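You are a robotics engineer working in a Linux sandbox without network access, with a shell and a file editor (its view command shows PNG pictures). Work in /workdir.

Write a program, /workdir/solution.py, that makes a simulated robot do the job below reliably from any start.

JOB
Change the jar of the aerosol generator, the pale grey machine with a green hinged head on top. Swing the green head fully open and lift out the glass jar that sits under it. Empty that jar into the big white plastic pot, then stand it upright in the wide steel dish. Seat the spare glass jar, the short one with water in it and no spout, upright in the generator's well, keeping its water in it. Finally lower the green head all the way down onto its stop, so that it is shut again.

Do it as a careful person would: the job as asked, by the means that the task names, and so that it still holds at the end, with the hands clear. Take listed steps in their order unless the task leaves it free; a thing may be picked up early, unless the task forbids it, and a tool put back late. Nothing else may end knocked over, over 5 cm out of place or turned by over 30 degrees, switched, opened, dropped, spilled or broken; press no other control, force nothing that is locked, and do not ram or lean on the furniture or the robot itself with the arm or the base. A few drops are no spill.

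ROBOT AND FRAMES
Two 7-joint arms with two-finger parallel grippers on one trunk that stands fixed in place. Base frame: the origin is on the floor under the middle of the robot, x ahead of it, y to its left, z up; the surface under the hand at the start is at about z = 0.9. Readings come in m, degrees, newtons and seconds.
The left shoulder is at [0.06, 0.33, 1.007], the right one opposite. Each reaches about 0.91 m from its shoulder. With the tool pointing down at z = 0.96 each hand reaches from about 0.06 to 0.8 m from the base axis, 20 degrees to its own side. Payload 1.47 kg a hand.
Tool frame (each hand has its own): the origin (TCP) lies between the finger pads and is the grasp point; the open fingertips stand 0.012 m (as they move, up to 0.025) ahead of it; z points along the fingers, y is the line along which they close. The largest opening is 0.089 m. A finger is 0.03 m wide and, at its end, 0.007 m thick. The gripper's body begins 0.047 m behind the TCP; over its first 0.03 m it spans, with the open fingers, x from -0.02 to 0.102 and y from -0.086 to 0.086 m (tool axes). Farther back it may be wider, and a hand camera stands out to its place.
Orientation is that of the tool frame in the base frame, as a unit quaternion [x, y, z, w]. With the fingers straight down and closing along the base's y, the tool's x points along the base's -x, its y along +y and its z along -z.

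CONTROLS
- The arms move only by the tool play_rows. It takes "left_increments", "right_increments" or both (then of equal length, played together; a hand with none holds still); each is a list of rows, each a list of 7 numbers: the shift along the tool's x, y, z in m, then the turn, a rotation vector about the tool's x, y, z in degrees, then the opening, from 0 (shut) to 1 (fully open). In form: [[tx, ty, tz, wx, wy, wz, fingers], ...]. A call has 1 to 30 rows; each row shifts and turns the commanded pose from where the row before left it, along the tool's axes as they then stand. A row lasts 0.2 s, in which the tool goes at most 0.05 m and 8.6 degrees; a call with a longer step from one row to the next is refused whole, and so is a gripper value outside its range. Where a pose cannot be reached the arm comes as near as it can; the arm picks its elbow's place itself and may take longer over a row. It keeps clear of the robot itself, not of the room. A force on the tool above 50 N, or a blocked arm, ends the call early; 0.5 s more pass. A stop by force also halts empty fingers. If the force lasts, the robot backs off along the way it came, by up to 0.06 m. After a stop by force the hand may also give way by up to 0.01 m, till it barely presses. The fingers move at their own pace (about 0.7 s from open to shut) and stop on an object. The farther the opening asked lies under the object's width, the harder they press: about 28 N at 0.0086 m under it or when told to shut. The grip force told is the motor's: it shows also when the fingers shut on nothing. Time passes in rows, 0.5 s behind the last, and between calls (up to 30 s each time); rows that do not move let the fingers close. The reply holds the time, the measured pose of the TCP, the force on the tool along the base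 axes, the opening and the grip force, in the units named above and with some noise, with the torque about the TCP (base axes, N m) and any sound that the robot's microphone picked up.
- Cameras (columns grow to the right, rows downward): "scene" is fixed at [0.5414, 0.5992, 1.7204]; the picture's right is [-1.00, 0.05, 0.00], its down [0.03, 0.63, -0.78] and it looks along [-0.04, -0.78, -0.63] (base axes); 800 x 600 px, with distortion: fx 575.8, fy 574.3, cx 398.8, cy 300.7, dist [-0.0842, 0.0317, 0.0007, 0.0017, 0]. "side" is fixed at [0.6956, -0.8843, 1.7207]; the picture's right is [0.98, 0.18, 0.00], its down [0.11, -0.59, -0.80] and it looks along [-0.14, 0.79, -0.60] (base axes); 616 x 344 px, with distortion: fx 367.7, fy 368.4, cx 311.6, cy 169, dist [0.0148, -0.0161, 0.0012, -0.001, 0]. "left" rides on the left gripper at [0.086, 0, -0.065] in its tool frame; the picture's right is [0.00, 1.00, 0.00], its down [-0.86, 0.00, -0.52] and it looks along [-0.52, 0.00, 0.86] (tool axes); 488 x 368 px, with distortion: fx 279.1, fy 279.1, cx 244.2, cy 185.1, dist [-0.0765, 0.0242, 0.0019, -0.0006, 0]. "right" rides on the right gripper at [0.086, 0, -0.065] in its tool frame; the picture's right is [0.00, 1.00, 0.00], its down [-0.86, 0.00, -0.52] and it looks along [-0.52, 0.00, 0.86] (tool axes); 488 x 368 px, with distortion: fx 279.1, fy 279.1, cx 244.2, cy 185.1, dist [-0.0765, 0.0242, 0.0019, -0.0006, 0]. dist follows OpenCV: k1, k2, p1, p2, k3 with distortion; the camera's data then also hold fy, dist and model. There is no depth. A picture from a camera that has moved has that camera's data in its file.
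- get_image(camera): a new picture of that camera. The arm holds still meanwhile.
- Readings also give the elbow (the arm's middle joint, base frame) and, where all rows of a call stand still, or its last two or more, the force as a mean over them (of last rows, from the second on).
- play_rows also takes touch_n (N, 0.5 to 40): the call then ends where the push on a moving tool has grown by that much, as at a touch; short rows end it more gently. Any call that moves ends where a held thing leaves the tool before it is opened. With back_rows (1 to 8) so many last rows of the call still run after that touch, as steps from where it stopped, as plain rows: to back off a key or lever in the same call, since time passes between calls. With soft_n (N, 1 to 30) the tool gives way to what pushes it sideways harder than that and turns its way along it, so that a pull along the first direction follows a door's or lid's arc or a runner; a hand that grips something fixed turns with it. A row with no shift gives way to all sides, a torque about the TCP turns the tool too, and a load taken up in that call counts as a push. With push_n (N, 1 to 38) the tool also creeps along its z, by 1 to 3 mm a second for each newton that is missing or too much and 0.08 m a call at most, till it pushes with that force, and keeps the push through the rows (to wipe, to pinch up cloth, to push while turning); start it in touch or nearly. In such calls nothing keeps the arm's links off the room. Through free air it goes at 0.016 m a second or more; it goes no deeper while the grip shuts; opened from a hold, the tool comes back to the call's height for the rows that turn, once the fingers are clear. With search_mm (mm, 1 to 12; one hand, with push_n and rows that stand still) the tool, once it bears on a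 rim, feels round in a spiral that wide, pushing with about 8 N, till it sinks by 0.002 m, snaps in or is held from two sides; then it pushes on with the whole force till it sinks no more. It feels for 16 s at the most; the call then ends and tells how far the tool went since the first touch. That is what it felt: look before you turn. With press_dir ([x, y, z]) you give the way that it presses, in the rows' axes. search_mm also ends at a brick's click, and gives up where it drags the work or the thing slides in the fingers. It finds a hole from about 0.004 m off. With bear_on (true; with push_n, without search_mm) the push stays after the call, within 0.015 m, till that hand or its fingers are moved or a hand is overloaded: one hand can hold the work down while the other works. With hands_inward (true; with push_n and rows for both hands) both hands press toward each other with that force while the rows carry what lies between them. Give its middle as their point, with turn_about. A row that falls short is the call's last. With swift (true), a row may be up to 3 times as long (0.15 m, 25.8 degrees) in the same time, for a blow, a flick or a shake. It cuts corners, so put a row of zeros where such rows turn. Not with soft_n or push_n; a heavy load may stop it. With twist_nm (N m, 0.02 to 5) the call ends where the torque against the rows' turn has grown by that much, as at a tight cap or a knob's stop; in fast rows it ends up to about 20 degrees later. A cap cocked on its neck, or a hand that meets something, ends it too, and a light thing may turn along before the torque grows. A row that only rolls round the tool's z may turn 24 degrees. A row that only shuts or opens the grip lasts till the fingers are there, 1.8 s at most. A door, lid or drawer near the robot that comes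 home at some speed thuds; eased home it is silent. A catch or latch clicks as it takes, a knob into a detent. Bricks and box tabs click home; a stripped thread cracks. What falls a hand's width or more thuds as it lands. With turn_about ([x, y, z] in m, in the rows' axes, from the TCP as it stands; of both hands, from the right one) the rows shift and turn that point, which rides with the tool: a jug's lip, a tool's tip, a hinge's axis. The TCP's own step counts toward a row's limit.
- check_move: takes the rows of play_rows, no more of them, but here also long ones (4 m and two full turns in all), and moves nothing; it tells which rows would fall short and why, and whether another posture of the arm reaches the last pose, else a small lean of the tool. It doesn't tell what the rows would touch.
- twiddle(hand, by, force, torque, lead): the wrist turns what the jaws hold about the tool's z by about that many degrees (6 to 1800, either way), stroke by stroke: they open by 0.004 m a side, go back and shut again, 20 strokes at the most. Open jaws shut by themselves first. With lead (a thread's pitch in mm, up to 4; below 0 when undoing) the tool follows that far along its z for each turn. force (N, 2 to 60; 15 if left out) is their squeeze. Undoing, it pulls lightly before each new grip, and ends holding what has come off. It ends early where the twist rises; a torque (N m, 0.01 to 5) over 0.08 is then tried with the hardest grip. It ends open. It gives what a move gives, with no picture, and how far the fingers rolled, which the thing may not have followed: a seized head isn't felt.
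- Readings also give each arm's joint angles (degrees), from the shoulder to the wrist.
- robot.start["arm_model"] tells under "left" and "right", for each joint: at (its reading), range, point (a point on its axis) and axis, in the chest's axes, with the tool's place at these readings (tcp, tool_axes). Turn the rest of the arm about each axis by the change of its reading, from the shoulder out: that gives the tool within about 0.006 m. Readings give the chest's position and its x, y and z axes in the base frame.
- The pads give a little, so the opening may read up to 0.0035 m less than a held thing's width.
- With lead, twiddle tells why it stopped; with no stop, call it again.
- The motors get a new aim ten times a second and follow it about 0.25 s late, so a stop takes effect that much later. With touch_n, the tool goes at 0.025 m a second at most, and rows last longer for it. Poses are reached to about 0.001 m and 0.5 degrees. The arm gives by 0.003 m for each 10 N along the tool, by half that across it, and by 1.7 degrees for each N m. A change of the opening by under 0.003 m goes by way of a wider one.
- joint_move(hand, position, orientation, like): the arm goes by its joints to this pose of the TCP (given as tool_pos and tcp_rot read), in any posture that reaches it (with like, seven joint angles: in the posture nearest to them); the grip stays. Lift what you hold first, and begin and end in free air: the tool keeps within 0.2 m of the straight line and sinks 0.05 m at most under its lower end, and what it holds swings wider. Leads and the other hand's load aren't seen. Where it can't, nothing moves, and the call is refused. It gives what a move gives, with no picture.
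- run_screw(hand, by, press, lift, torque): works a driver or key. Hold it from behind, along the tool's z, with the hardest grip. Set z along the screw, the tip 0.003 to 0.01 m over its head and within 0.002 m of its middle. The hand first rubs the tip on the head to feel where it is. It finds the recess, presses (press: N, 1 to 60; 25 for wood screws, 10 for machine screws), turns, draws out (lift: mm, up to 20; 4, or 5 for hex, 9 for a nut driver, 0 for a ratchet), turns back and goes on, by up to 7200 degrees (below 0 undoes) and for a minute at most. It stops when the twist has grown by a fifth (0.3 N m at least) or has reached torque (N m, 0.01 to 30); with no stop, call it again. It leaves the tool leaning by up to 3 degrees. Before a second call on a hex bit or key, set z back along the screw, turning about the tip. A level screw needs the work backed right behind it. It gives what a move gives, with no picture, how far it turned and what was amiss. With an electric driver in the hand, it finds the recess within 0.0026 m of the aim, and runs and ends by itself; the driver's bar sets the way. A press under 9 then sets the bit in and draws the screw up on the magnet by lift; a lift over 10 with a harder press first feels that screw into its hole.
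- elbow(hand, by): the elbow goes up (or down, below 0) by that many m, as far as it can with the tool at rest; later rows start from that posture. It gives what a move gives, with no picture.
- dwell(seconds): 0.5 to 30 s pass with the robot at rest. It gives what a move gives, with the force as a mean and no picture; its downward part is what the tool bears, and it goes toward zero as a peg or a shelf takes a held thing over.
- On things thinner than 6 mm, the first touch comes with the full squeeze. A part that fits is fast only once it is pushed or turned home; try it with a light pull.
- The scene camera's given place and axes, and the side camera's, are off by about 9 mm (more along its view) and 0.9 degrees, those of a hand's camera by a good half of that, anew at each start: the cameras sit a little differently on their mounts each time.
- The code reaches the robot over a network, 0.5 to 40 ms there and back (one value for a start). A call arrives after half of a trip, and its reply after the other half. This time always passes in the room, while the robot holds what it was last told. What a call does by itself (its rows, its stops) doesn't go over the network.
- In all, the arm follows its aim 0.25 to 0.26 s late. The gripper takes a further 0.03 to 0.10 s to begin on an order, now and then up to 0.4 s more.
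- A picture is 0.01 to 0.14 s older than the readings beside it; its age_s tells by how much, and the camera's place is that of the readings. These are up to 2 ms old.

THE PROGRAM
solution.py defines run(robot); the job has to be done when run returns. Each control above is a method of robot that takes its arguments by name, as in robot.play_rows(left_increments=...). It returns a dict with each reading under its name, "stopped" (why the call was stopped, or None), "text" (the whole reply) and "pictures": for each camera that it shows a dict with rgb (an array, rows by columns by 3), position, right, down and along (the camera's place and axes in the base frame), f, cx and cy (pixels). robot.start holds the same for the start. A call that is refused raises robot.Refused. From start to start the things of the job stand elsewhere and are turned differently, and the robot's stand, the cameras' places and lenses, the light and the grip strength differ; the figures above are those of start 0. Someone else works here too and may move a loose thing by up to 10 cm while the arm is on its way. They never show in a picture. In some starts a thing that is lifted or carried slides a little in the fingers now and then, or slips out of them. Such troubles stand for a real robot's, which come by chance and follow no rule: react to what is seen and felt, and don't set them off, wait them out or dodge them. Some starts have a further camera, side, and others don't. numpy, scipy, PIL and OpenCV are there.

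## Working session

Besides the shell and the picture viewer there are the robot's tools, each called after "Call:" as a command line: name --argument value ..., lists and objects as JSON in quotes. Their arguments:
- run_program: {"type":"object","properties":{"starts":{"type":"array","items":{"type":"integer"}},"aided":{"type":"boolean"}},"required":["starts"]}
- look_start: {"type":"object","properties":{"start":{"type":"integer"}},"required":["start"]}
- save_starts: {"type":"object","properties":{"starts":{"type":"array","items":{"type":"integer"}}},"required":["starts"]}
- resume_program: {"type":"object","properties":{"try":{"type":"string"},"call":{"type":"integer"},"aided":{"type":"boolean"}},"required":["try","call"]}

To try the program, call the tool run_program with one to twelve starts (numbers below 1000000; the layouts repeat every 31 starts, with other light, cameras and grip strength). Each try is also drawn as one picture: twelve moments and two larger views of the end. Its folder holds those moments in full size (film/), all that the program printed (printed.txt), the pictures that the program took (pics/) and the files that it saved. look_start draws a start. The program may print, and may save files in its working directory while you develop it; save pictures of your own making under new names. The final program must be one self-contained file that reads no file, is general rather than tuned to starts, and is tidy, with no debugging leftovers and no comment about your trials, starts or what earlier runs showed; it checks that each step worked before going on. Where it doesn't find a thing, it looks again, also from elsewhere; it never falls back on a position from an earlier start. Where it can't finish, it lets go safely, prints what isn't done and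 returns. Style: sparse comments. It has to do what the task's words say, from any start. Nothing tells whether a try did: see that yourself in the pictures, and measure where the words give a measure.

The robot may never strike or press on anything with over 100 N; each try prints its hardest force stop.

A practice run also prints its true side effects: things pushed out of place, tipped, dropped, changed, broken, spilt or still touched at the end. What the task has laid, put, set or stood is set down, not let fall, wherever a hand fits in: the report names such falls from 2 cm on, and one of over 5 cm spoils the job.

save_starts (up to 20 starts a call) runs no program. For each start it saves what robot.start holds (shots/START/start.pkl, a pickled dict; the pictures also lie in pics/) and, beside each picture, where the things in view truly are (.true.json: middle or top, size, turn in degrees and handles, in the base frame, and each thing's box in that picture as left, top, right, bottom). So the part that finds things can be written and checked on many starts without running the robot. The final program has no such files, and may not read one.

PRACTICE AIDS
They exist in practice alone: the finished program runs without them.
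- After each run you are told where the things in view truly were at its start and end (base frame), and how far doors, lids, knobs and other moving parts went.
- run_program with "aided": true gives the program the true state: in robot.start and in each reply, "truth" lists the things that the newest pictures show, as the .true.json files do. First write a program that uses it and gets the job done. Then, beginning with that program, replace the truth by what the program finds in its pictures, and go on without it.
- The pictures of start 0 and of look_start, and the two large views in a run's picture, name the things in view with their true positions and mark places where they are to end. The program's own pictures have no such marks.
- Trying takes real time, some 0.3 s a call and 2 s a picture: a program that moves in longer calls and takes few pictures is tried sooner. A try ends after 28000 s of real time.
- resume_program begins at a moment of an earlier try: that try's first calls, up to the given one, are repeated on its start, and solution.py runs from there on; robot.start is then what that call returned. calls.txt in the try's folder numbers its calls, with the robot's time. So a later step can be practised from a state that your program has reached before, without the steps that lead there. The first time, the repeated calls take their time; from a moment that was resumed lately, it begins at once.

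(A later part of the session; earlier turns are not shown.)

```bash
cd /workdir && cat src/a_core.py
```

```text
"""Changes the jar of the aerosol generator."""
from contextlib import suppress
from itertools import product

import cv2
import numpy as np
from scipy import ndimage
from scipy.optimize import least_squares
from scipy.spatial.transform import Rotation

TABLE = 0.9
UP = np.array([0.0, 0.0, 1.0])
SIDES = ("left", "right")

JAR_R, JAR_H = 0.034, 0.079
WATER_R, WATER_LEVEL, JAR_FLOOR = 0.032, 0.021, 0.005
POT_R, POT_H = 0.061, 0.13
DISH_R, DISH_H, DISH_FLOOR = 0.074, 0.042, 0.014
OLD, SPARE, POT, DISH = "old jar", "spare jar", "pot", "dish"
SIZES = {OLD: (JAR_R, JAR_H), SPARE: (JAR_R, JAR_H), POT: (POT_R, POT_H), DISH: (DISH_R, DISH_H)}

# The generator's frame: origin in the middle of the well's floor, x toward the hinge.
WELL_H = 0.1
RING_R, RING_H = 0.0439, 0.0185
PIVOT = np.array([0.089, 0.0, 0.09])
PINCH = np.array([-0.064, 0.0, 0.094])
PLATE = np.array([[-0.0492, -0.0394, 0.0824], [0.0936, 0.0394, 0.1]])
PLATE_ROUNDING = 0.004
TAB_WIDTH = 0.036
HEAD_OPEN = 100.0

MAX_OPENING = 0.0886
GRIP_HEIGHT = 0.046
CARRY_Z = 1.075
CLEAR = 0.055


class Failure(Exception):
    pass


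class Slipped(Exception):
    pass


# ---------------------------------------------------------------- geometry

def vec(x, y, z):
    return np.stack(np.broadcast_arrays(x, y, z), -1).astype(float)


def heading(azimuth):
    a = np.radians(azimuth)
    return vec(np.cos(a), np.sin(a), 0.0)


def turn(axis, degrees):
    return Rotation.from_rotvec(np.asarray(axis) * np.radians(degrees)[..., None]).as_matrix()


def apply(rot, v):
    return (rot @ np.asarray(v)[..., None])[..., 0]


def facing(azimuth, pitch):
    """Tool axes with the fingers closing level and the camera on top; pitch is downward."""
    a, p = np.radians(azimuth), np.radians(pitch)
    x = vec(np.sin(p) * np.cos(a), np.sin(p) * np.sin(a), np.cos(p))
    z = vec(np.cos(p) * np.cos(a), np.cos(p) * np.sin(a), -np.sin(p))
    return np.stack([x, np.cross(z, x), z], -1)


def rotvec(rot):
    return Rotation.from_matrix(rot).as_rotvec()


def wrap(degrees):
    return (np.asarray(degrees) + 180.0) % 360.0 - 180.0


def tip_ahead(opening):
    """How far the fingertips stand ahead of the TCP; they swing on 55 mm links."""
    return np.sqrt(0.055 ** 2 - (0.0355 - (MAX_OPENING - opening) / 2) ** 2) - 0.030


def line(a, b):
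    """The straight path between two poses, as a function on 0..1."""
    spin = rotvec(np.swapaxes(a[1], -1, -2) @ b[1])
    return lambda t: (a[0] + (b[0] - a[0]) * t, a[1] @ Rotation.from_rotvec(spin * t).as_matrix())


def steps_for(path, step, degrees):
    poses = [path(t) for t in np.linspace(0, 1, 7)]
    most = 0.0
    for (p0, r0), (p1, r1) in zip(poses, poses[1:]):
        angle = np.linalg.norm(rotvec(np.swapaxes(r0, -1, -2) @ r1), axis=-1).max()
        most = max(most, np.linalg.norm(p1 - p0, axis=-1).max() / step, np.degrees(angle) / degrees)
    return max(1, int(np.ceil(6 * most)))


def above(foot, azimuth=0.0, back=0.0):
    return foot * [1, 1, 0] + UP * CARRY_Z - heading(azimuth) * back


def in_well(foot):
    return foot[2] > TABLE + WELL_H / 2


def pour_foot(pot, azimuth, aside):
    return pot + UP * (POT_H + 0.025) - heading(azimuth + aside) * (JAR_R + 0.012)


class Generator:
    def __init__(self, well, yaw, angle=0.0):
        self.well, self.yaw, self.angle = np.array(well, float), float(yaw), float(angle)
        self.axes = turn(UP, self.yaw)

    def door(self, azimuth):
        """Where a jar's foot passes on its way into or out of the well."""
        return above(self.well, self.yaw + wrap(azimuth - self.yaw) / 2, 0.12)

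    def point(self, local):
        return self.well + np.asarray(local) @ self.axes.T

    def head_point(self, local, angle):
        return self.point(PIVOT + (np.asarray(local) - PIVOT) @ turn([0, 1, 0], angle).T)

    def head_frame(self):
        return self.head_point([0, 0, 0], self.angle), self.axes @ turn([0, 1, 0], self.angle)

    def view_pose(self, angle):
        t = angle / HEAD_OPEN
        return self.point([-0.14 + 0.11 * t, 0, 0.17 + 0.065 * t]), facing(self.yaw, 24.0 - 21.0 * t)

    def pinch_pose(self, angle, back=0.0, tilt=12.0):
        """The fingertips on the tab's edges; the tab swivels between them as the head swings."""
        rot = facing(self.yaw, tilt * (1 - angle / HEAD_OPEN) - 5.0 * angle / HEAD_OPEN)
        depth = 0.004 - 0.001 * angle / HEAD_OPEN
        return self.head_point(PINCH, angle) + rot @ [0.009, 0, depth - tip_ahead(TAB_WIDTH) - back], rot

    def swing(self, start, end):
        return lambda t: self.pinch_pose(start + (end - start) * t)

    def press_pose(self, stop, gap):
        """Shut fingertips `gap` off the head where it lies on a stop, on the side that pushes it there."""
        if stop == HEAD_OPEN:
            rot, edge = facing(self.yaw, -5.0), self.head_point([-0.042, 0, 0.083 - gap], stop)
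        else:
            rot, edge = facing(self.yaw, 25.0), self.head_point([-0.06, 0, 0.098 + gap], stop)
        return edge + rot @ [0.015, 0, -tip_ahead(0.0)], rot


class Grasp:
    """A jar in the fingers: the tool's pitch with the jar upright, and the TCP from the jar's foot."""

    def __init__(self, pitch, ahead=-0.003, height=GRIP_HEIGHT, level=WATER_LEVEL, rim=JAR_H):
        self.pitch, self.ahead, self.height, self.level, self.rim = pitch, ahead, height, level, rim

    def pose(self, foot, azimuth, back=0.0):
        rot = facing(azimuth, self.pitch)
        return foot + heading(azimuth) * self.ahead + UP * self.height - rot[..., 2] * back, rot

    def carry(self, foot0, azimuth0, foot1, azimuth1):
        return lambda t: self.pose(foot0 + (foot1 - foot0) * t, azimuth0 + wrap(azimuth1 - azimuth0) * t)

    def pouring(self, pot, azimuth, aside, tilt):
        """The jar tipped about its lip over the pot, `aside` degrees off the way the hand points."""
        way = heading(azimuth + aside)
        lip = pot + UP * (POT_H + max(JAR_H * np.cos(np.radians(tilt)) + 0.025, 0.05)) - way * 0.012
        p, rot = self.pose(lip - UP * JAR_H - way * JAR_R, azimuth)
        tip = turn(np.cross(UP, way), tilt)
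        return lip + apply(tip, p - lip), tip @ rot


# ---------------------------------------------------------------- arm model and planning

# Balls round the links: link, middle from the shoulder with all joints at zero, radius. Offsets count both ways.
LINK_BALLS = np.array([[link, x, s * y, z, r] for link, x, y, z, r in (
    (0, 0, 0, -0.2, 0.06), (0, 0, 0, -0.1, 0.056), (1, 0, 0, 0, 0.062),
    (2, 0, 0.06, 0, 0.058), (2, 0, 0.07, 0.06, 0.05), (2, 0, 0.035, 0.125, 0.058), (2, 0, 0, 0.19, 0.056),
    (3, 0.02, 0, 0.25, 0.06), (3, 0.052, 0, 0.293, 0.058),
    (4, 0.052, 0.06, 0.293, 0.052), (4, 0.03, 0.065, 0.35, 0.048), (4, -0.01, 0.03, 0.41, 0.055),
    (4, -0.025, 0, 0.45, 0.052),
    (5, -0.025, 0, 0.52, 0.05), (5, -0.025, 0.04, 0.58, 0.042), (5, -0.025, 0.04, 0.635, 0.047),
    (6, -0.025, 0, 0.635, 0.05), (6, -0.065, 0, 0.635, 0.046), (6, -0.101, 0, 0.625, 0.046),
    (6, -0.101, 0, 0.68, 0.045)) for s in ((1, -1) if y else (1,))])
# Balls round the hand in the tool frame.
HAND_BALLS = np.array(
    [[0, 0, -0.16, 0.047], [0.092, 0, -0.076, 0.02], [0.06, 0, -0.105, 0.016], [-0.044, 0, -0.102, 0.022]]
    + [[0, s * y, z, r] for s in (1, -1) for y, z, r in (
        (0.02, -0.108, 0.038), (0.064, -0.062, 0.022), (0.026, -0.068, 0.021),
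        (0.056, -0.03, 0.016), (0.046, -0.002, 0.014))])
MAST_BALLS = np.array([[-0.08, 0, z, 0.04] for z in np.arange(0.8, 1.5, 0.06)] + [[-0.07, 0, 1.56, 0.12]])


class Arm:
    """Kinematics for many postures at once (rows of q, in radians)."""

    def __init__(self, start, side):
        model = start["arm_model"][side]
        chest_axes = np.array(start["chest axes"]).T
        chest = np.array(start["chest position"])
        self.zero = np.radians(model["at"])
        self.low, self.high = np.radians(model["range"]).T
        self.points = np.array(model["point"]) @ chest_axes.T + chest
        axes = np.array(model["axis"]) @ chest_axes.T
        self.axes = axes / np.linalg.norm(axes, axis=1)[:, None]
        self.cross = np.array([np.cross(np.eye(3), a) for a in self.axes])
        self.tcp = chest_axes @ model["tcp"] + chest
        self.tool = Rotation.from_matrix(chest_axes @ np.array(model["tool_axes"]).T).as_matrix()
        self.shoulder = self.points[1]
        self.link = np.r_[LINK_BALLS[:, 0].astype(int), [7] * len(HAND_BALLS)]
        self.radii = np.r_[LINK_BALLS[:, 4], HAND_BALLS[:, 3]]
        rots, shifts = self.frames(np.zeros((1, 7)))
        links = LINK_BALLS[:, 0].astype(int)
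        middles = LINK_BALLS[:, 1:4] + self.shoulder - shifts[0, links]
        self.middles = np.r_[apply(np.swapaxes(rots[0, links], 1, 2), middles),
                             self.tcp + HAND_BALLS[:, :3] @ self.tool.T]

    def frames(self, q):
        rots, shifts = [np.broadcast_to(np.eye(3), (len(q), 3, 3))], [np.zeros((len(q), 3))]
        for i, k in enumerate(self.cross):
            a = (q[:, i] - self.zero[i])[:, None, None]
            rots.append(rots[-1] @ (np.eye(3) + np.sin(a) * k + (1 - np.cos(a)) * (k @ k)))
            shifts.append(shifts[-1] + (rots[-2] - rots[-1]) @ self.points[i])
        return np.stack(rots, 1), np.stack(shifts, 1)

    def pose(self, q):
        rots, shifts = self.frames(q)
        return rots[:, 7] @ self.tcp + shifts[:, 7], rots[:, 7] @ self.tool

    def balls(self, q):
        rots, shifts = self.frames(q)
        return np.einsum("nbij,bj->nbi", rots[:, self.link], self.middles) + shifts[:, self.link]

    def rates(self, q):
        """The tool's pose, how each joint moves it, and how each joint lifts the elbow."""
        rots, shifts = self.frames(q)
        p = rots[:, 7] @ self.tcp + shifts[:, 7]
        axes = np.einsum("nbij,bj->nbi", rots[:, :7], self.axes)
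        points = np.einsum("nbij,bj->nbi", rots[:, :7], self.points) + shifts[:, :7]
        lift = np.cross(axes, points[:, 3:4] - points)[..., 2] * (np.arange(7) < 3)
        return (p, rots[:, 7] @ self.tool), np.concatenate([np.cross(axes, p[:, None] - points), axes], 2), lift

    @staticmethod
    def least_change(rates, motion):
        square = np.swapaxes(rates, 1, 2) @ rates + 1e-5 * np.eye(6)
        return (rates @ np.linalg.solve(square, motion[..., None]))[..., 0]

    def toward(self, q, pose, rounds=2):
        """Least-change steps to a pose, as the robot takes them; gives the postures and their misses."""
        for k in range(rounds + 1):
            (p, rot), rates, _ = self.rates(q)
            error = np.c_[pose[0] - p, rotvec(pose[1] @ np.swapaxes(rot, 1, 2))]
            if k == rounds:
                return q, np.linalg.norm(error * [1, 1, 1, 0.2, 0.2, 0.2], axis=1)
            dq = self.least_change(rates, error)
            q = np.clip(q + dq / np.maximum(1.0, np.abs(dq).max(1, keepdims=True) / 0.6), self.low, self.high)

    def raising(self, q):
        """The postures on the elbow's way up, with the tool at rest; it stops just short of the top."""
        pose, postures, heights = self.pose(q), [], []
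        for _ in range(11):
            rots, shifts = self.frames(q)
            postures.append(q)
            heights.append(rots[:, 3, 2] @ self.points[3] + shifts[:, 3, 2])
            _, rates, lift = self.rates(q)
            way = lift - self.least_change(rates, np.einsum("nj,njk->nk", lift, rates))
            q = self.toward(q + 0.25 * way / (np.linalg.norm(way, axis=1, keepdims=True) + 1e-9), pose, 1)[0]
        left = np.max(heights, 0) - heights
        last = np.argmax(left < 0.0035, 0) * (left[0] > 0.005)
        return [np.array(postures)[last * k // 3, np.arange(len(q))] for k in (1, 2, 3)]


def box_distance(points, low, high):
    d = np.maximum(np.asarray(low) - points, points - np.asarray(high))
    return np.linalg.norm(np.maximum(d, 0), axis=-1) + np.minimum(d.max(-1), 0)


class Room:
    """What the arms have to keep clear of."""
    CELL = 0.01
    CORNER = np.array([0.1, -0.9, TABLE])
    SHAPE = (90, 180, 45)

    def __init__(self):
        self.generator = None
        self.feet = {}
        self.heights = self.clutter = None

    @classmethod
    def cells(cls):
        x, y = (np.indices(cls.SHAPE[:2]) + 0.5) * cls.CELL
        return cls.CORNER + vec(x, y, 0.0)

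    @classmethod
    def gaps(cls, name, foot):
        return np.linalg.norm((cls.cells() - foot)[..., :2], axis=2) - SIZES[name][0]

    def in_dish(self, name):
        return name not in (POT, DISH) and np.linalg.norm(self.feet[name] - self.feet[DISH]) < DISH_R

    def set_clutter(self, heights):
        self.heights = heights
        free = (np.arange(self.SHAPE[2]) + 0.5) * self.CELL > heights[..., None]
        self.clutter = (ndimage.distance_transform_edt(free) * self.CELL - 0.002).astype(np.float32)

    def trim_clutter(self):
        """Clutter is mapped wider than it is; this takes a cell off it close round the things of the job."""
        near = np.min([self.gaps(*thing) for thing in self.feet.items()], 0) < 0.06
        self.set_clutter(np.where(near, ndimage.minimum_filter(self.heights, 3), self.heights))

    def distance(self, points, ignore=()):
        d = box_distance(points, [0.14, -2, 0], [2, 2, TABLE])
        if self.clutter is None:
            d = np.minimum(d, box_distance(points, [0.22, -2, 0], [2, 2, TABLE + 0.15]))
            d = np.minimum(d, 0.68 - points[..., 0])
        else:
            cells = (points - self.CORNER) / self.CELL - 0.5
            outside = np.linalg.norm(cells - np.clip(cells, 0, np.array(self.SHAPE) - 1), axis=-1) * self.CELL
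            field = ndimage.map_coordinates(self.clutter, np.moveaxis(cells, -1, 0), order=1, mode="nearest")
            d = np.minimum(d, field + outside)
        if self.generator is None:
            return np.minimum(d, 0.45 - points[..., 0] + np.maximum(0.35 - np.abs(points[..., 1]), 0))
        local = (points - self.generator.well) @ self.generator.axes
        boxes = [([-0.09, -0.09, -0.1], [0.115, 0.09, 0.0]),  # body
                 ([0.055, -0.05, 0.0], [0.115, 0.05, 0.11]),  # hinge post
                 ([0.045, -2, 0.37], [1, 2, 1]),  # shelf
                 ([0.2, -2, -1], [1, 2, 1]),  # wall
                 ([-0.28, 0.7, -1], [1, 2, 1])]  # tall apparatus at the bench's far end
        for low, high in boxes:
            d = np.minimum(d, box_distance(local, low, high))
        if "head" not in ignore:
            local = PIVOT + (local - PIVOT) @ turn([0, 1, 0], self.generator.angle)
            d = np.minimum(d, box_distance(local, [-0.078, -0.042, 0.08], [0.095, 0.042, 0.125]))
            d = np.minimum(d, box_distance(local, [0.011, -0.005, 0.014], [0.021, 0.005, 0.08]))  # dip tube
        for name, foot in self.feet.items():
            if name not in ignore:
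                radius, height = SIZES[name]
                side = np.linalg.norm(points[..., :2] - foot[:2], axis=-1) - radius
                top = points[..., 2] - foot[2] - height
                d = np.minimum(d, np.hypot(np.maximum(side, 0), np.maximum(top, 0))
                               + np.minimum(np.maximum(side, top), 0))
        return d


class Plans:
    """Candidate ways of doing a move, each followed through the arm model and given a cost."""
    TOO_COSTLY = 8.0

    def __init__(self, arm, room, others, q, **choices):
        self.arm, self.room, self.others = arm, room, others
        self.q = q
        self.choices = choices
        self.worst = np.zeros((len(q), 4))
        self.extra = np.zeros(len(q))

    def __getitem__(self, name):
        return self.choices[name]

    def cost(self):
        return ((self.worst ** 2) @ [4.0, 2.0, 2.0, 1.0] + self.extra
                + self.TOO_COSTLY * (self.worst[:, :3].max(1) >= 1))

    def select(self, index):
        self.q, self.worst, self.extra = self.q[index], self.worst[index], self.extra[index]
        self.choices = {name: values[index] for name, values in self.choices.items()}

    def keep(self, count):
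        self.select(np.argsort(self.cost())[:count])

    def branch(self, count):
        self.select(np.arange(count) % len(self.q))
        return count

    def best(self):
        cost = self.cost()
        k = int(np.argmin(cost))
        choices = {name: values[k] for name, values in self.choices.items()}
        return dict(choices, cost=cost[k], worst=self.worst[k], q=self.q[k])

    def crowding(self, q, ignore=(), loaded=False):
        """Nearness to the room, to the robot itself and to the joints' ends; 1 means touching."""
        arm = self.arm
        balls, radii, link = arm.balls(q), arm.radii, arm.link
        if loaded:
            balls = np.concatenate([balls, balls[:, [-1, -6]].mean(1, keepdims=True)], 1)
            radii, link = np.r_[radii, 0.05], np.r_[link, 7]
        moving = link >= 2
        moving[len(arm.link):] = loaded == "clear"
        gaps = self.room.distance(balls[:, moving], ignore) - radii[moving]
        room = (1 - gaps / np.where(link[moving] == 7, 0.02, 0.045)).max(1)

        def gap(a, ra, b, rb):
            square = (a ** 2).sum(-1)[..., None] + (b ** 2).sum(-1)[..., None, :] - 2 * a @ np.swapaxes(b, -1, -2)
            return (np.sqrt(np.maximum(square, 0)) - ra[:, None] - rb).min((1, 2))

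        own = np.minimum(gap(balls[:, link >= 5], radii[link >= 5], balls[:, link <= 2], radii[link <= 2]),
                         gap(balls[:, link == 7], radii[link == 7], balls[:, link == 3], radii[link == 3]))
        own = np.minimum(own, gap(balls[:, link >= 3], radii[link >= 3], self.others[:, :3], self.others[:, 3]) - 0.022)
        wrist = gap(balls[:, link == 7][:, 1:], radii[link == 7][1:], balls[:, link == 5], radii[link == 5])
        ends = np.degrees(np.minimum(q - arm.low, arm.high - q)).min(1)
        if self.room.clutter is None:
            # Turned far out, the shoulder's bulge sweeps the bench's edge, where something may stand.
            ends = np.minimum(ends, 70 + np.degrees(q[:, 0]))
        return np.c_[room, np.maximum(1 - (own - 0.01) / 0.05, 1 - wrist / 0.03), 1 - (ends - 3) / 22].clip(0)

    def check(self, allowed=0.0, **context):
        crowding = self.crowding(self.q, **context)
        self.worst[:, :3] = np.maximum(self.worst[:, :3], np.where(crowding > allowed, crowding, 0))

    def raise_elbow(self, **context):
        start = self.q
        for self.q in self.arm.raising(start):
            self.check(**context)
        self.extra += 0.03 * np.linalg.norm(self.q - start, axis=1)

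    def follow(self, path, stride=1.0, leaving=False, **context):
        """With `leaving`, nearness that is there already isn't counted while it fades."""
        allowed = self.crowding(self.q[:1], **context) + 0.02 if leaving else 0.0
        count = steps_for(path, 0.03 * stride, 7.0 * stride)
        last = path(0.0)
        for t in np.linspace(0, 1, count + 1)[1:]:
            pose = path(t)
            q, miss = self.arm.toward(self.q, pose)
            if np.mean(miss > 0.001) > 0.2:
                q, miss = self.arm.toward(q, pose, 3)
            moved = np.linalg.norm(q - self.q, axis=1)
            size = (np.linalg.norm(pose[0] - last[0], axis=-1) / 0.2 + 0.02
                    + np.linalg.norm(rotvec(np.swapaxes(last[1], -1, -2) @ pose[1]), axis=-1))
            self.q, last = q, pose
            self.extra += 0.015 * moved + np.where(miss > 0.002, self.TOO_COSTLY, 0)
            self.worst[:, 3] = np.maximum(self.worst[:, 3], (moved / size - 2.5) / 5)
            self.check(allowed * (t < 1), **context)
```

```bash
cd /workdir && ls runs | tail -12; ls runs/053_start1054; cat runs/053_start1054/calls.txt | cut -c1-250 | head -40; cat runs/053_start1054/printed.txt; cat t_l8.py; cat bt.sh bf.sh
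```

```text
051_start1045
051_start1046
052_start1046
052_start131
053_start1047
053_start1048
053_start1049
053_start1050
053_start1051
053_start1053
053_start1054
053_start1077
calls.txt
film
film.png
pics
printed.txt
solution.py
1 5.0 s play_rows
2 5.8 s elbow
3 10.7 s play_rows
4 11.6 s elbow
5 15.7 s play_rows
6 16.5 s elbow
7 21.9 s play_rows
8 23.0 s elbow
9 23.0 s get_image
10 23.1 s get_image
11 26.7 s play_rows
12 27.6 s elbow
13 29.7 s play_rows
14 32.1 s elbow
15 32.1 s get_image
Held up: no free way for the left arm.
Held up: no free way for the left arm.
Held up: no free way for the left arm.
Not done: open the head; empty the old jar and stand it in the dish; seat the spare jar; shut the head.
"""spread of planner costs on one layout: python t_l8.py run"""
from hz import *
cv2.setNumThreads(1)
exec(open('src/c_hand.py').read()+open('src/d_plan.py').read()+open('src/e_job.py').read())
class Eyes:
    def __init__(s,j): pass
class Rb: pass
r=sys.argv[1]
R=Run(r);rb=Rb();rb.start=R.L[0]['start'];j=Job(rb);room=j.room;room.generator=g=Generator(R.W,0,100)
i=R.idx('swing_head.see_head')[1];j.reading=dict(R.L[i]['reading']);print(R.L[i]['tag'],R.L[i]['cam'])
for h in j.hands: h.aim=h.pose;h.parked=h.side!=R.L[i]['cam']
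room.feet={n:R.foot(1,n) for n in NAMES};V=R.survey()+[v for v in R.start() if v.hand]
g.angle=0;room.set_clutter(clutter_heights(V,g,room.feet));del V;g.angle=100
for k in range(8):
    for h in j.hands:
        t=time.process_time();b=j.planner.errand(OLD,h)
        print(h.side,'%.1f'%b['cost'],b['worst'].round(2),*['%s%d'%(k[:3],b[k]) for k in('pitch','pick','pour','aside','down')],'%.1fs'%(time.process_time()-t),end='   |   ')
    print()
cd /workdir; sh bf.sh; cat dev_wrap.py "$@" >> solution.py
cd /workdir; cat src/a_core.py src/b1_view.py src/b2_fit.py src/b3_eyes.py src/c_hand.py src/d_plan.py src/e_job.py > solution.py
```

```bash
cd /workdir && cp solution.py sol_run053.py && cp -r src src_bak_ctx9 && cat > solution.py <<'E'
import pickle
def run(robot):
    s=robot.start
    for k,v in s.items():
        if k not in('pictures','arm_model','truth','text'): print(k,v)
    pickle.dump({k:v for k,v in s.items() if k!='pictures'},open('r15.pkl','wb'))
E
```

```text
(no output)
```

Call:
resume_program --try "053_start1054" --call 14 --aided true

```text
start 1054: the program ran to its end; ended at 32 s after 0 calls; force stops 0; side effects: none; picture: runs/055_start1054/film.png
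truly, at the start (base frame, m): generator head middle [0.774, -0.09, 1.091], turned to -0.0 degrees (shut 0.0, open 100.0); generator jar middle [0.755, -0.09, 1.039], turned -90.0 degrees; waste water pot middle [0.399, -0.399, 0.965], turned -18.0 degrees; steel parts dish middle [0.34, -0.035, 0.921], turned 130.0 degrees; spare jar middle [0.45, 0.122, 0.939], turned -6.0 degrees; well of the generator top [0.755, -0.09, 1.0], turned -90.0 degrees
truly, at the end (base frame, m): generator head middle [0.774, -0.09, 1.091], turned to -0.0 degrees (shut 0.0, open 100.0); generator jar middle [0.755, -0.09, 1.039], turned -90.0 degrees; waste water pot middle [0.399, -0.399, 0.965], turned -18.0 degrees; steel parts dish middle [0.34, -0.035, 0.921], turned 130.0 degrees; spare jar middle [0.45, 0.122, 0.939], turned -6.0 degrees; well of the generator top [0.755, -0.09, 1.0], turned -90.0 degrees; beaker middle [0.55, 0.2, 0.947], turned -90.0 degrees
truly, parts that move: generator head turns from 0 (shut) to 100 (open) degrees: -0 at the start, -0 to -0 on the way, -0 at the end; lab oven door turns from 0 (shut) to 110 (open) degrees: 0 at the start, 0 to 0 on the way, 0 at the end; lab oven heat dial turns from 0 (shut) to 270 (open) degrees: 0 at the start, 0 to 0 on the way, 0 at the end
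stopped None
time_s 32.1
left_tool_pos [0.2871, 0.327, 1.2827]
left_tcp_rot [0.905, -0.043, 0.422, 0.02]
left_ft_force [0.1, 0.1, 0.6]
left_wrist_torque [0.02, -0.02, -0.01]
left_opening 0.0888
left_grip_force 0.1
left_joint angles [-143.3, -71.6, -5.0, 120.7, 77.3, 160.5, -79.7]
left_elbow [0.2657, 0.1717, 1.1508]
left hand out of reach, approached as far as the arm can row 1
right_tool_pos [0.1538, -0.5945, 1.2957]
right_tcp_rot [0.818, -0.574, 0.036, 0.03]
right_ft_force [-0.1, 0.8, -0.2]
right_wrist_torque [0.04, 0.04, 0.04]
right_opening 0.0888
right_grip_force 0.1
right_joint angles [-41.9, -26.3, -14.8, 84.3, -9.2, 115.9, 10.2]
right_elbow [-0.0101, -0.2827, 1.291]
chest position [0.0001, 0.0002, 1.007]
chest axes [[1.0, 0.0, 0.0], [0.0, 1.0, 0.0], [0.0, 0.0, 1.0]]
```

```bash
cd /workdir && cat runs/055_start1054/printed.txt | head -3; ls runs/055_start1054; cat hz.py | head -70; cat t_pk.py
```

```text
stopped None
time_s 32.1
left_tool_pos [0.2871, 0.327, 1.2827]
calls.txt
film
film.png
printed.txt
r15.pkl
solution.py
"""offline harness"""
import pickle,glob,os,sys,time,numpy as np,cv2
from lg import log,lab
from tile import tile
np.set_printoptions(precision=4,suppress=True,linewidth=200)
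exec(''.join(open(f).read() for f in ['/workdir/src/a_core.py']+sorted(glob.glob('/workdir/src/b*.py'))))
RUNS=sorted(r.split('/')[-2] for r in glob.glob('/workdir/runs/*/log.pkl') if int(r.split('/')[-2][:3])>=14)
NAMES={POT:'waste water pot',DISH:'steel parts dish',SPARE:'spare jar',OLD:'generator jar'}
def hand_of(rd,c): return ((np.array(rd[c+'_tool_pos']),Rotation.from_quat(rd[c+'_tcp_rot']).as_matrix()),rd[c+'_opening']) if c in SIDES else None
class Run:
    def __init__(s,name,cal=True):
        s.name=name;s.L=L=log(name);st=L[0]['start'];s.mounts={c:np.zeros(6) for c in st['pictures']}
        f=f'/workdir/runs/{name}/mounts.pkl'
        if cal and os.path.exists(f):
            for c,m in pickle.load(open(f,'rb')).items(): s.mounts[c][:]=m
        s.T=L[-1]['truth'];s.W=np.array(s.T['well of the generator']['top'],float)
        s.ns=next((i for i,e in enumerate(L) if i and not e['tag'].startswith(('survey','get_bearings','gb.'))),len(L))
    def start(s):
        st=s.L[0]['start'];return [View(c,p,s.mounts[c],hand_of(st,c)) for c,p in st['pictures'].items()]
    def view(s,i):
        e=s.L[i];v=View(e['cam'],e['pic'],s.mounts[e['cam']],hand_of(e['reading'],e['cam']))
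        if not hasattr(s,'arms'): s.arms={h:Arm(s.L[0]['start'],h) for h in SIDES}
        for h,a in s.arms.items(): v.mask_balls(np.c_[a.balls(np.radians(e['reading'][h+'_joint angles'])[None])[0],a.radii])
        return v
    def survey(s): return [s.view(i) for i in range(1,s.ns)]
    def idx(s,*tags): return [i for i,e in enumerate(s.L) if i and any(t in e['tag'] for t in tags)]
    def foot(s,i,n):
        t=s.L[i]['truth'].get(NAMES[n]) or s.T[NAMES[n]];return np.array(t['centre'][:2]+[t['centre'][2]-JAR_H/2+.0005 if 'jar' in n else TABLE])
def img(v,gain=True):
    r=v.rgb*(220/np.percentile(v.rgb,98) if gain else 1);return np.ascontiguousarray(r.clip(0,255).astype(np.uint8)[:,:,::-1])
def draw(im,v,pts,col=(0,0,255),k=1):
    for p in v.project(np.reshape(pts,(-1,3))):
        if abs(p).max()<5000: cv2.circle(im,tuple(int(x) for x in ((p+.5)*k-.5)*16),10,col,-1,cv2.LINE_AA,4)
    return im
import hz
from hz import *
exec(open('src/c_hand.py').read()+open('src/d_plan.py').read()+open('src/e_job.py').read())
class Rb: pass
def setup(name,i=-1):
    R=Run(name);rb=Rb();rb.start=R.L[0]['start'];j=Job(rb);room=j.room;e=R.L[i]
    room.generator=g=Generator(e['gen']['well'],e['gen']['yaw'],0);room.feet=dict(R.L[R.ns]['feet'])
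    f=f'runs/{name}/heights.npy'
    if not os.path.exists(f): np.save(f,clutter_heights(R.survey()+[v for v in R.start() if v.hand],g,room.feet))
    room.set_clutter(np.load(f));g.angle=e['gen']['angle']
    room.feet=dict(e['feet']);j.reading=dict(e['reading']);j.emptied=e['emptied'];j.jar=e['jar']
    for h in j.hands: h.aim=h.pose;h.parked=h.side!=e['cam']
    return j,[h for h in j.hands if h.side==e['cam']][0]
def go(h,plan): h.aim=plan['entry'],plan['entry axes'];h.job.reading[h.side+'_joint angles']=np.degrees(plan['q'])
if __name__=='__main__':
  for name in sys.argv[1:]:
    j,h=setup(name);print(name,h.side,np.degrees(h.q).round())
    for k in range(4):
        b=j.planner.park(h);print(' park %.1f'%b['cost'],b['worst'].round(2),np.degrees(b['q']).round())
        if b['cost']<8: break
        b=j.planner.unwind(h);print(' unw  %.1f'%b['cost'],b['worst'].round(2),np.degrees(b['q']).round());go(h,b)
```

Call:
resume_program --try "053_start1054" --call 13 --aided true

```text
start 1054: the program ran to its end; ended at 30 s after 0 calls; force stops 0; side effects: none; picture: runs/056_start1054/film.png
truly, at the start (base frame, m): generator head middle [0.774, -0.09, 1.091], turned to -0.0 degrees (shut 0.0, open 100.0); generator jar middle [0.755, -0.09, 1.039], turned -90.0 degrees; waste water pot middle [0.399, -0.399, 0.965], turned -18.0 degrees; steel parts dish middle [0.34, -0.035, 0.921], turned 130.0 degrees; spare jar middle [0.45, 0.122, 0.939], turned -6.0 degrees; well of the generator top [0.755, -0.09, 1.0], turned -90.0 degrees
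truly, at the end (base frame, m): generator head middle [0.774, -0.09, 1.091], turned to -0.0 degrees (shut 0.0, open 100.0); generator jar middle [0.755, -0.09, 1.039], turned -90.0 degrees; waste water pot middle [0.399, -0.399, 0.965], turned -18.0 degrees; steel parts dish middle [0.34, -0.035, 0.921], turned 130.0 degrees; spare jar middle [0.45, 0.122, 0.939], turned -6.0 degrees; well of the generator top [0.755, -0.09, 1.0], turned -90.0 degrees
truly, parts that move: generator head turns from 0 (shut) to 100 (open) degrees: -0 at the start, -0 to -0 on the way, -0 at the end; lab oven door turns from 0 (shut) to 110 (open) degrees: 0 at the start, 0 to 0 on the way, 0 at the end; lab oven heat dial turns from 0 (shut) to 270 (open) degrees: 0 at the start, 0 to 0 on the way, 0 at the end
stopped None
time_s 29.7
left_tool_pos [0.287, 0.3264, 1.2833]
left_tcp_rot [0.905, -0.044, 0.422, 0.022]
left_ft_force [-0.1, -0.1, 0.6]
left_wrist_torque [0.03, -0.03, 0.0]
left_opening 0.0888
left_grip_force 0.1
left_joint angles [-22.2, -72.7, 1.1, 131.3, 22.2, 75.6, -23.4]
left_elbow [-0.1853, 0.2307, 1.1458]
right_tool_pos [0.1536, -0.5946, 1.2957]
right_tcp_rot [0.818, -0.574, 0.037, 0.03]
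right_ft_force [-0.3, 0.7, -0.2]
right_wrist_torque [0.04, 0.02, 0.04]
right_opening 0.0888
right_grip_force 0.1
right_joint angles [-41.9, -26.3, -14.8, 84.3, -9.2, 115.8, 10.2]
right_elbow [-0.0101, -0.2827, 1.291]
left joints allow a turn about the tool's z of [230.0, -240.0]
chest position [-0.0001, 0.0001, 1.007]
chest axes [[1.0, 0.0, 0.0001], [0.0, 1.0, 0.0], [-0.0001, 0.0, 1.0]]
```

Call:
resume_program --try "053_start1054" --call 12 --aided true

```text
start 1054: the program ran to its end; ended at 28 s after 0 calls; force stops 0; side effects: none; picture: runs/057_start1054/film.png
truly, at the start (base frame, m): generator head middle [0.774, -0.09, 1.091], turned to -0.0 degrees (shut 0.0, open 100.0); generator jar middle [0.755, -0.09, 1.039], turned -90.0 degrees; waste water pot middle [0.399, -0.399, 0.965], turned -18.0 degrees; steel parts dish middle [0.34, -0.035, 0.921], turned 130.0 degrees; spare jar middle [0.45, 0.122, 0.939], turned -6.0 degrees; well of the generator top [0.755, -0.09, 1.0], turned -90.0 degrees
truly, at the end (base frame, m): generator head middle [0.774, -0.09, 1.091], turned to -0.0 degrees (shut 0.0, open 100.0); generator jar middle [0.755, -0.09, 1.039], turned -90.0 degrees; waste water pot middle [0.399, -0.399, 0.965], turned -18.0 degrees; steel parts dish middle [0.34, -0.035, 0.921], turned 130.0 degrees; spare jar middle [0.45, 0.122, 0.939], turned -6.0 degrees; well of the generator top [0.755, -0.09, 1.0], turned -90.0 degrees; lab oven door middle [0.577, 0.881, 1.255], turned to 0.0 degrees (shut 0.0, open 110.0); weighing dish middle [0.53, 0.415, 0.912], turned -90.0 degrees; lab oven heat dial middle [0.559, 0.725, 0.972], turned to 0.0 degrees (shut 0.0, open 270.0)
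truly, parts that move: generator head turns from 0 (shut) to 100 (open) degrees: -0 at the start, -0 to -0 on the way, -0 at the end; lab oven door turns from 0 (shut) to 110 (open) degrees: 0 at the start, 0 to 0 on the way, 0 at the end; lab oven heat dial turns from 0 (shut) to 270 (open) degrees: 0 at the start, 0 to 0 on the way, 0 at the end
stopped None
time_s 27.6
left_tool_pos [0.3492, 0.5073, 1.3045]
left_tcp_rot [0.879, 0.212, 0.427, -0.025]
left_ft_force [0.0, 0.0, 0.6]
left_wrist_torque [0.03, -0.03, 0.0]
left_opening 0.0888
left_grip_force 0.1
left_joint angles [-36.4, -51.5, -3.0, 124.0, 17.0, 60.4, -14.1]
left_elbow [-0.1013, 0.2167, 1.2318]
left hand out of reach, approached as far as the arm can row 1
right_tool_pos [0.1537, -0.5945, 1.2957]
right_tcp_rot [0.818, -0.574, 0.037, 0.03]
right_ft_force [-0.2, 0.7, -0.2]
right_wrist_torque [0.04, 0.03, 0.04]
right_opening 0.0888
right_grip_force 0.1
right_joint angles [-41.9, -26.3, -14.8, 84.3, -9.2, 115.8, 10.2]
right_elbow [-0.0101, -0.2827, 1.291]
chest position [-0.0, 0.0001, 1.007]
chest axes [[1.0, 0.0, 0.0], [0.0, 1.0, 0.0], [0.0, 0.0, 1.0]]
```

Call:
resume_program --try "053_start1054" --call 11 --aided true

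```text
start 1054: the program ran to its end; ended at 27 s after 0 calls; force stops 0; side effects: none; picture: runs/058_start1054/film.png
truly, at the start (base frame, m): generator head middle [0.774, -0.09, 1.091], turned to -0.0 degrees (shut 0.0, open 100.0); generator jar middle [0.755, -0.09, 1.039], turned -90.0 degrees; waste water pot middle [0.399, -0.399, 0.965], turned -18.0 degrees; steel parts dish middle [0.34, -0.035, 0.921], turned 130.0 degrees; spare jar middle [0.45, 0.122, 0.939], turned -6.0 degrees; well of the generator top [0.755, -0.09, 1.0], turned -90.0 degrees
truly, at the end (base frame, m): generator head middle [0.774, -0.09, 1.091], turned to -0.0 degrees (shut 0.0, open 100.0); generator jar middle [0.755, -0.09, 1.039], turned -90.0 degrees; waste water pot middle [0.399, -0.399, 0.965], turned -18.0 degrees; steel parts dish middle [0.34, -0.035, 0.921], turned 130.0 degrees; spare jar middle [0.45, 0.122, 0.939], turned -6.0 degrees; well of the generator top [0.755, -0.09, 1.0], turned -90.0 degrees; lab oven door middle [0.577, 0.881, 1.255], turned to 0.0 degrees (shut 0.0, open 110.0); weighing dish middle [0.53, 0.415, 0.912], turned -90.0 degrees; lab oven heat dial middle [0.559, 0.725, 0.972], turned to 0.0 degrees (shut 0.0, open 270.0)
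truly, parts that move: generator head turns from 0 (shut) to 100 (open) degrees: -0 at the start, -0 to -0 on the way, -0 at the end; lab oven door turns from 0 (shut) to 110 (open) degrees: 0 at the start, 0 to 0 on the way, 0 at the end; lab oven heat dial turns from 0 (shut) to 270 (open) degrees: 0 at the start, 0 to 0 on the way, 0 at the end
stopped None
time_s 26.7
left_tool_pos [0.3493, 0.5071, 1.3046]
left_tcp_rot [0.879, 0.212, 0.427, -0.025]
left_ft_force [-0.2, 0.0, 0.7]
left_wrist_torque [0.02, -0.03, -0.01]
left_opening 0.0888
left_grip_force 0.1
left_joint angles [-36.4, -51.5, -2.9, 123.9, 17.0, 60.4, -14.1]
left_elbow [-0.1013, 0.2167, 1.2318]
right_tool_pos [0.1537, -0.5946, 1.2957]
right_tcp_rot [0.818, -0.574, 0.037, 0.03]
right_ft_force [-0.2, 0.6, -0.3]
right_wrist_torque [0.05, 0.03, 0.04]
right_opening 0.0888
right_grip_force 0.1
right_joint angles [-41.9, -26.3, -14.8, 84.3, -9.2, 115.8, 10.2]
right_elbow [-0.0101, -0.2827, 1.291]
left joints allow a turn about the tool's z of [220.0, -220.0]
chest position [-0.0, 0.0001, 1.007]
chest axes [[1.0, 0.0, 0.0], [0.0, 1.0, 0.0], [0.0, 0.0, 1.0]]
```

Call:
resume_program --try "053_start1054" --call 10 --aided true

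```text
start 1054: the program ran to its end; ended at 23 s after 0 calls; force stops 0; side effects: none; picture: runs/059_start1054/film.png
truly, at the start (base frame, m): generator head middle [0.774, -0.09, 1.091], turned to -0.0 degrees (shut 0.0, open 100.0); generator jar middle [0.755, -0.09, 1.039], turned -90.0 degrees; waste water pot middle [0.399, -0.399, 0.965], turned -18.0 degrees; steel parts dish middle [0.34, -0.035, 0.921], turned 130.0 degrees; spare jar middle [0.45, 0.122, 0.939], turned -6.0 degrees; well of the generator top [0.755, -0.09, 1.0], turned -90.0 degrees
truly, at the end (base frame, m): generator head middle [0.774, -0.09, 1.091], turned to -0.0 degrees (shut 0.0, open 100.0); generator jar middle [0.755, -0.09, 1.039], turned -90.0 degrees; waste water pot middle [0.399, -0.399, 0.965], turned -18.0 degrees; steel parts dish middle [0.34, -0.035, 0.921], turned 130.0 degrees; spare jar middle [0.45, 0.122, 0.939], turned -6.0 degrees; well of the generator top [0.755, -0.09, 1.0], turned -90.0 degrees
truly, parts that move: generator head turns from 0 (shut) to 100 (open) degrees: -0 at the start, -0 to -0 on the way, -0 at the end
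stopped None
time_s 23.1
left_tool_pos [0.155, 0.5962, 1.2955]
left_tcp_rot [0.818, 0.574, 0.034, -0.028]
left_ft_force [0.0, 0.0, 0.6]
left_wrist_torque [0.03, -0.03, 0.0]
left_opening 0.0888
left_grip_force 0.1
left_joint angles [-55.3, -24.6, -8.0, 84.0, -4.8, 115.3, 5.2]
left_elbow [0.0107, 0.2747, 1.2968]
right_tool_pos [0.1537, -0.5946, 1.2957]
right_tcp_rot [0.818, -0.574, 0.037, 0.03]
right_ft_force [-0.2, 0.7, -0.2]
right_wrist_torque [0.04, 0.03, 0.04]
right_opening 0.0888
right_grip_force 0.1
right_joint angles [-41.9, -26.3, -14.8, 84.3, -9.2, 115.8, 10.2]
right_elbow [-0.0101, -0.2827, 1.291]
chest position [-0.0, 0.0001, 1.007]
chest axes [[1.0, 0.0, 0.0], [0.0, 1.0, 0.0], [0.0, 0.0, 1.0]]
taken
```

```bash
cd /workdir && sh bf.sh; cat dev_wrap.py; cat lg.py
```

```text
import pickle,time,sys
np.set_printoptions(precision=4,suppress=True,linewidth=200)
NAMES={POT:'waste water pot',DISH:'steel parts dish',SPARE:'spare jar',OLD:'generator jar'}
def stack():
    f=sys._getframe(2);n=[]
    while f:
        if f.f_code.co_name not in('run','<lambda>','<genexpr>','call','play','must','<module>','_run_code','_run_module_code','run_path','_run_module_as_main','w','f'): n.append(f.f_code.co_name)
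        f=f.f_back
    return '.'.join(n[::-1])
class Spy:
    def __init__(s,r):
        s.r=r;s.start=r.start;s.Refused=r.Refused;s.T={};s.log=[];s.last=r.start;s.job=None;s.n=0;s.upd(r.start)
        s.log.append(dict(tag='start',start={k:v for k,v in r.start.items()},truth=dict(s.T)))
    def upd(s,r):
        for t in r.get('truth',[]):
            o=s.T.get(t['name'])
            held=s.job and any(h.grasp for h in s.job.hands) and 'jar' in t['name']
            if o and 'centre' in t and t['name'] not in('generator head','memory card','lab bottle','cap') and not held and np.linalg.norm(np.subtract(t['centre'],o['centre']))>.004 and not('jar' in t['name'] and o.get('held')):
                print('!! MOVED',t['name'],o['centre'],t['centre'],t.get('tilt'),'t',s.last['time_s'],'call',s.n)
            s.T[t['name']]=dict(t,held=bool(held))
    def foot(s,n):
        t=s.T.get(NAMES[n])
        return np.array(t['centre'][:2]+[t['centre'][2]-JAR_H/2+.0005 if 'jar' in n else TABLE]) if t else np.full(3,np.nan)
    def get_image(s,camera):
        r=s.r.get_image(camera=camera);s.n+=1;s.upd(r);g=[h.grasp for h in s.job.hands if h.grasp]
        s.log.append(dict(tag=stack(),n=s.n,cam=camera,pic=r['pictures'][camera],truth=dict(s.T),seen=[t['name'] for t in r.get('truth',[])],reading={k:v for k,v in s.last.items() if k not in('pictures','truth','arm_model')},grasp=g and dict(vars(g[0])),
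            feet=dict(s.job.room.feet),gen=s.job.room.generator and dict(vars(s.job.room.generator)),jar=s.job.jar,emptied=s.job.emptied))
        return r
    def __getattr__(s,name):
        def f(**k):
            r=getattr(s.r,name)(**k);s.n+=1
            if 'time_s' in r: s.last=r
            s.upd(r)
            extra=[l for l in r['text'].split('\n') if l and not l.startswith(('left_','right_','time_s','chest','left joints','right joints')) and l!=r['stopped'] and not(name=='elbow' and 'out of reach' in l)]
            if (r['stopped'] and 'as much as was asked' not in r['stopped']) or [e for e in extra if 'as much as was' not in e and('heard' in e or 'press_home' not in stack())]:
                side='left' if 'left_increments' in k or k.get('hand')=='left' else 'right';st=r['stopped'] or ''
                print(' *',s.n,stack(),'t',r['time_s'],side[0],r[side+'_tool_pos'],'op',r[side+'_opening'],'TOUCH' if 'as much as was asked' in st else st[:75],[e[:90] for e in extra if 'as much as was' not in e])
            return r
        return f
def spy_method(cls,name,show):
    o=getattr(cls,name)
    def w(self,*a,**k):
        r=o(self,*a,**k);show(self,r,*a);return r
    setattr(cls,name,w)
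def pl(b): return '%.1f %s %s'%(b['cost'],b['worst'].round(1).tolist(),' '.join('%s%d'%(k[:3],b[k]) for k in('pitch','pick','pour','aside','down','seat') if k in b))
def mm(v): return (np.asarray(v)*1e3).round(1).tolist()
def big(v,lim): return np.abs(v).max()>lim
spy_method(Job,'reach',lambda j,r,*a:r[1]['cost']>2.5 and print('reach',j.robot.n,r[0].side,pl(r[1])))
spy_method(Job,'planned',lambda j,r,*a:r['cost']>2.5 and print('onward',j.robot.n,pl(r)))
spy_method(Job,'pinch',lambda j,r,h:(not r or abs(h.read('ft_force')).max()>5) and print('  pinch',j.robot.n,r,h.opening,h.read('ft_force')))
spy_method(Job,'press_home',lambda j,r,h,st:r or print('  press',j.robot.n,r))
spy_method(Job,'lower',lambda j,r,*a:abs(r)>.003 and print('  lower',j.robot.n,'%.1f mm'%(r*1000)))
spy_method(Job,'look_round',lambda j,r,*a:sum(v.hand is not None for v in r)<8 and print('  views',[v.camera[0] for v in r]))
spy_method(Planner,'unwind',lambda j,r,*a:print('  UNWIND',j.job.robot.n,pl(r)))
def true_gen(s):
    t=s.T.get('well of the generator');h=s.T.get('generator head')
    return Generator(t['top'] if t else [np.nan]*3,0,h['now'] if h else np.nan)
def d_survey(e,r,views,*a):
    s=e.job.robot;o={n[:3]:f-s.foot(n) for n,f in e.room.feet.items()};o['gen']=e.room.generator.well-true_gen(s).well;jar=e.job.jar
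    if r or big(list(o.values()),.003) or s.n>100: print('  survey',s.n,r,{k:mm(v) for k,v in o.items() if big(v,.002)},'tilt',s.T.get(NAMES[jar],{}).get('tilt'),round(np.degrees(np.arccos(min(1,e.axes[jar][2,2])))))
spy_method(Eyes,'survey',d_survey)
def d_find(e,r,n,h):
    s=e.job.robot;d=e.room.feet[n]-s.foot(n)
    if not r or big(d,.005 if n in RIMS else .0035): print('  find',s.n,n,r,mm(d))
spy_method(Eyes,'find',d_find)
def d_head(e,r,h):
    s=e.job.robot;t=true_gen(s);g=e.room.generator
    d=g.head_point(PINCH,g.angle)-t.head_point(PINCH,t.angle)
    if not r or big(d,.0025): print('  head',s.n,r,mm(d),round(g.angle,1),t.angle)
spy_method(Eyes,'head',d_head)
def held_err(e,h):
    s=e.job.robot;t=s.T.get(NAMES[e.job.jar]);g=h.grasp
    if not t: return np.zeros(3),0,0
    p,rot=h.pose;az=h.azimuth;tilt=np.degrees(np.arctan2(-rot[2,2],rot[:,2]@heading(az)))-g.pitch
    return p-turn(heading(az+90),tilt)@(g.ahead*heading(az)+(g.height-.0393)*UP)-t['centre'],tilt,t['tilt']
def d_held(e,r,h,*a):
    d,tilt,tt=held_err(e,h)
    if big(d[:2],.003) or abs(d[2])>.004 or abs(abs(tilt)-tt)>3 or abs(h.grasp.height-GRIP_HEIGHT)>.008 and not getattr(e,'told',0): print('  held',e.job.robot.n,mm(d),'h %.0f tilt %.0f/%d'%(h.grasp.height*1e3,tilt,tt));e.told=1
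spy_method(Eyes,'held',d_held)
spy_method(Eyes,'well',lambda e,r,h:big(r-true_gen(e.job.robot).well,.0017) and print('  well',e.job.robot.n,mm(r-true_gen(e.job.robot).well)))
_init=Job.__init__
def init(j,r): _init(j,r);r.job=j
Job.__init__=init
_run=run
def run(robot):
    s=Spy(robot);t=time.process_time()
    try: _run(s)
    finally:
        pickle.dump(s.log,open('log.pkl','wb'));pickle.dump(s.job.eyes.mounts,open('mounts.pkl','wb'));print('cpu %.0f'%(time.process_time()-t),'pics',len(s.log))
import pickle,cv2,numpy as np,glob
from tile import tile
def log(r): return pickle.load(open(glob.glob(f'/workdir/runs/{r}/log.pkl')[0],'rb'))
def bgr(e): return np.ascontiguousarray((e['pic'] if 'pic' in e else e)['rgb'][:,:,::-1])
def lab(im,t):
    im=im.copy();cv2.putText(im,str(t),(5,16),0,.5,(0,0,255),1);return im
if __name__=='__main__':
    import sys
    L=log(sys.argv[1]);idx=[int(a) for a in sys.argv[4:]]
    tile([lab(bgr(L[i]),f"{i} {L[i]['tag'][-28:]}") for i in idx],'/workdir/view/t.png',int(sys.argv[2]),int(sys.argv[3]))
```

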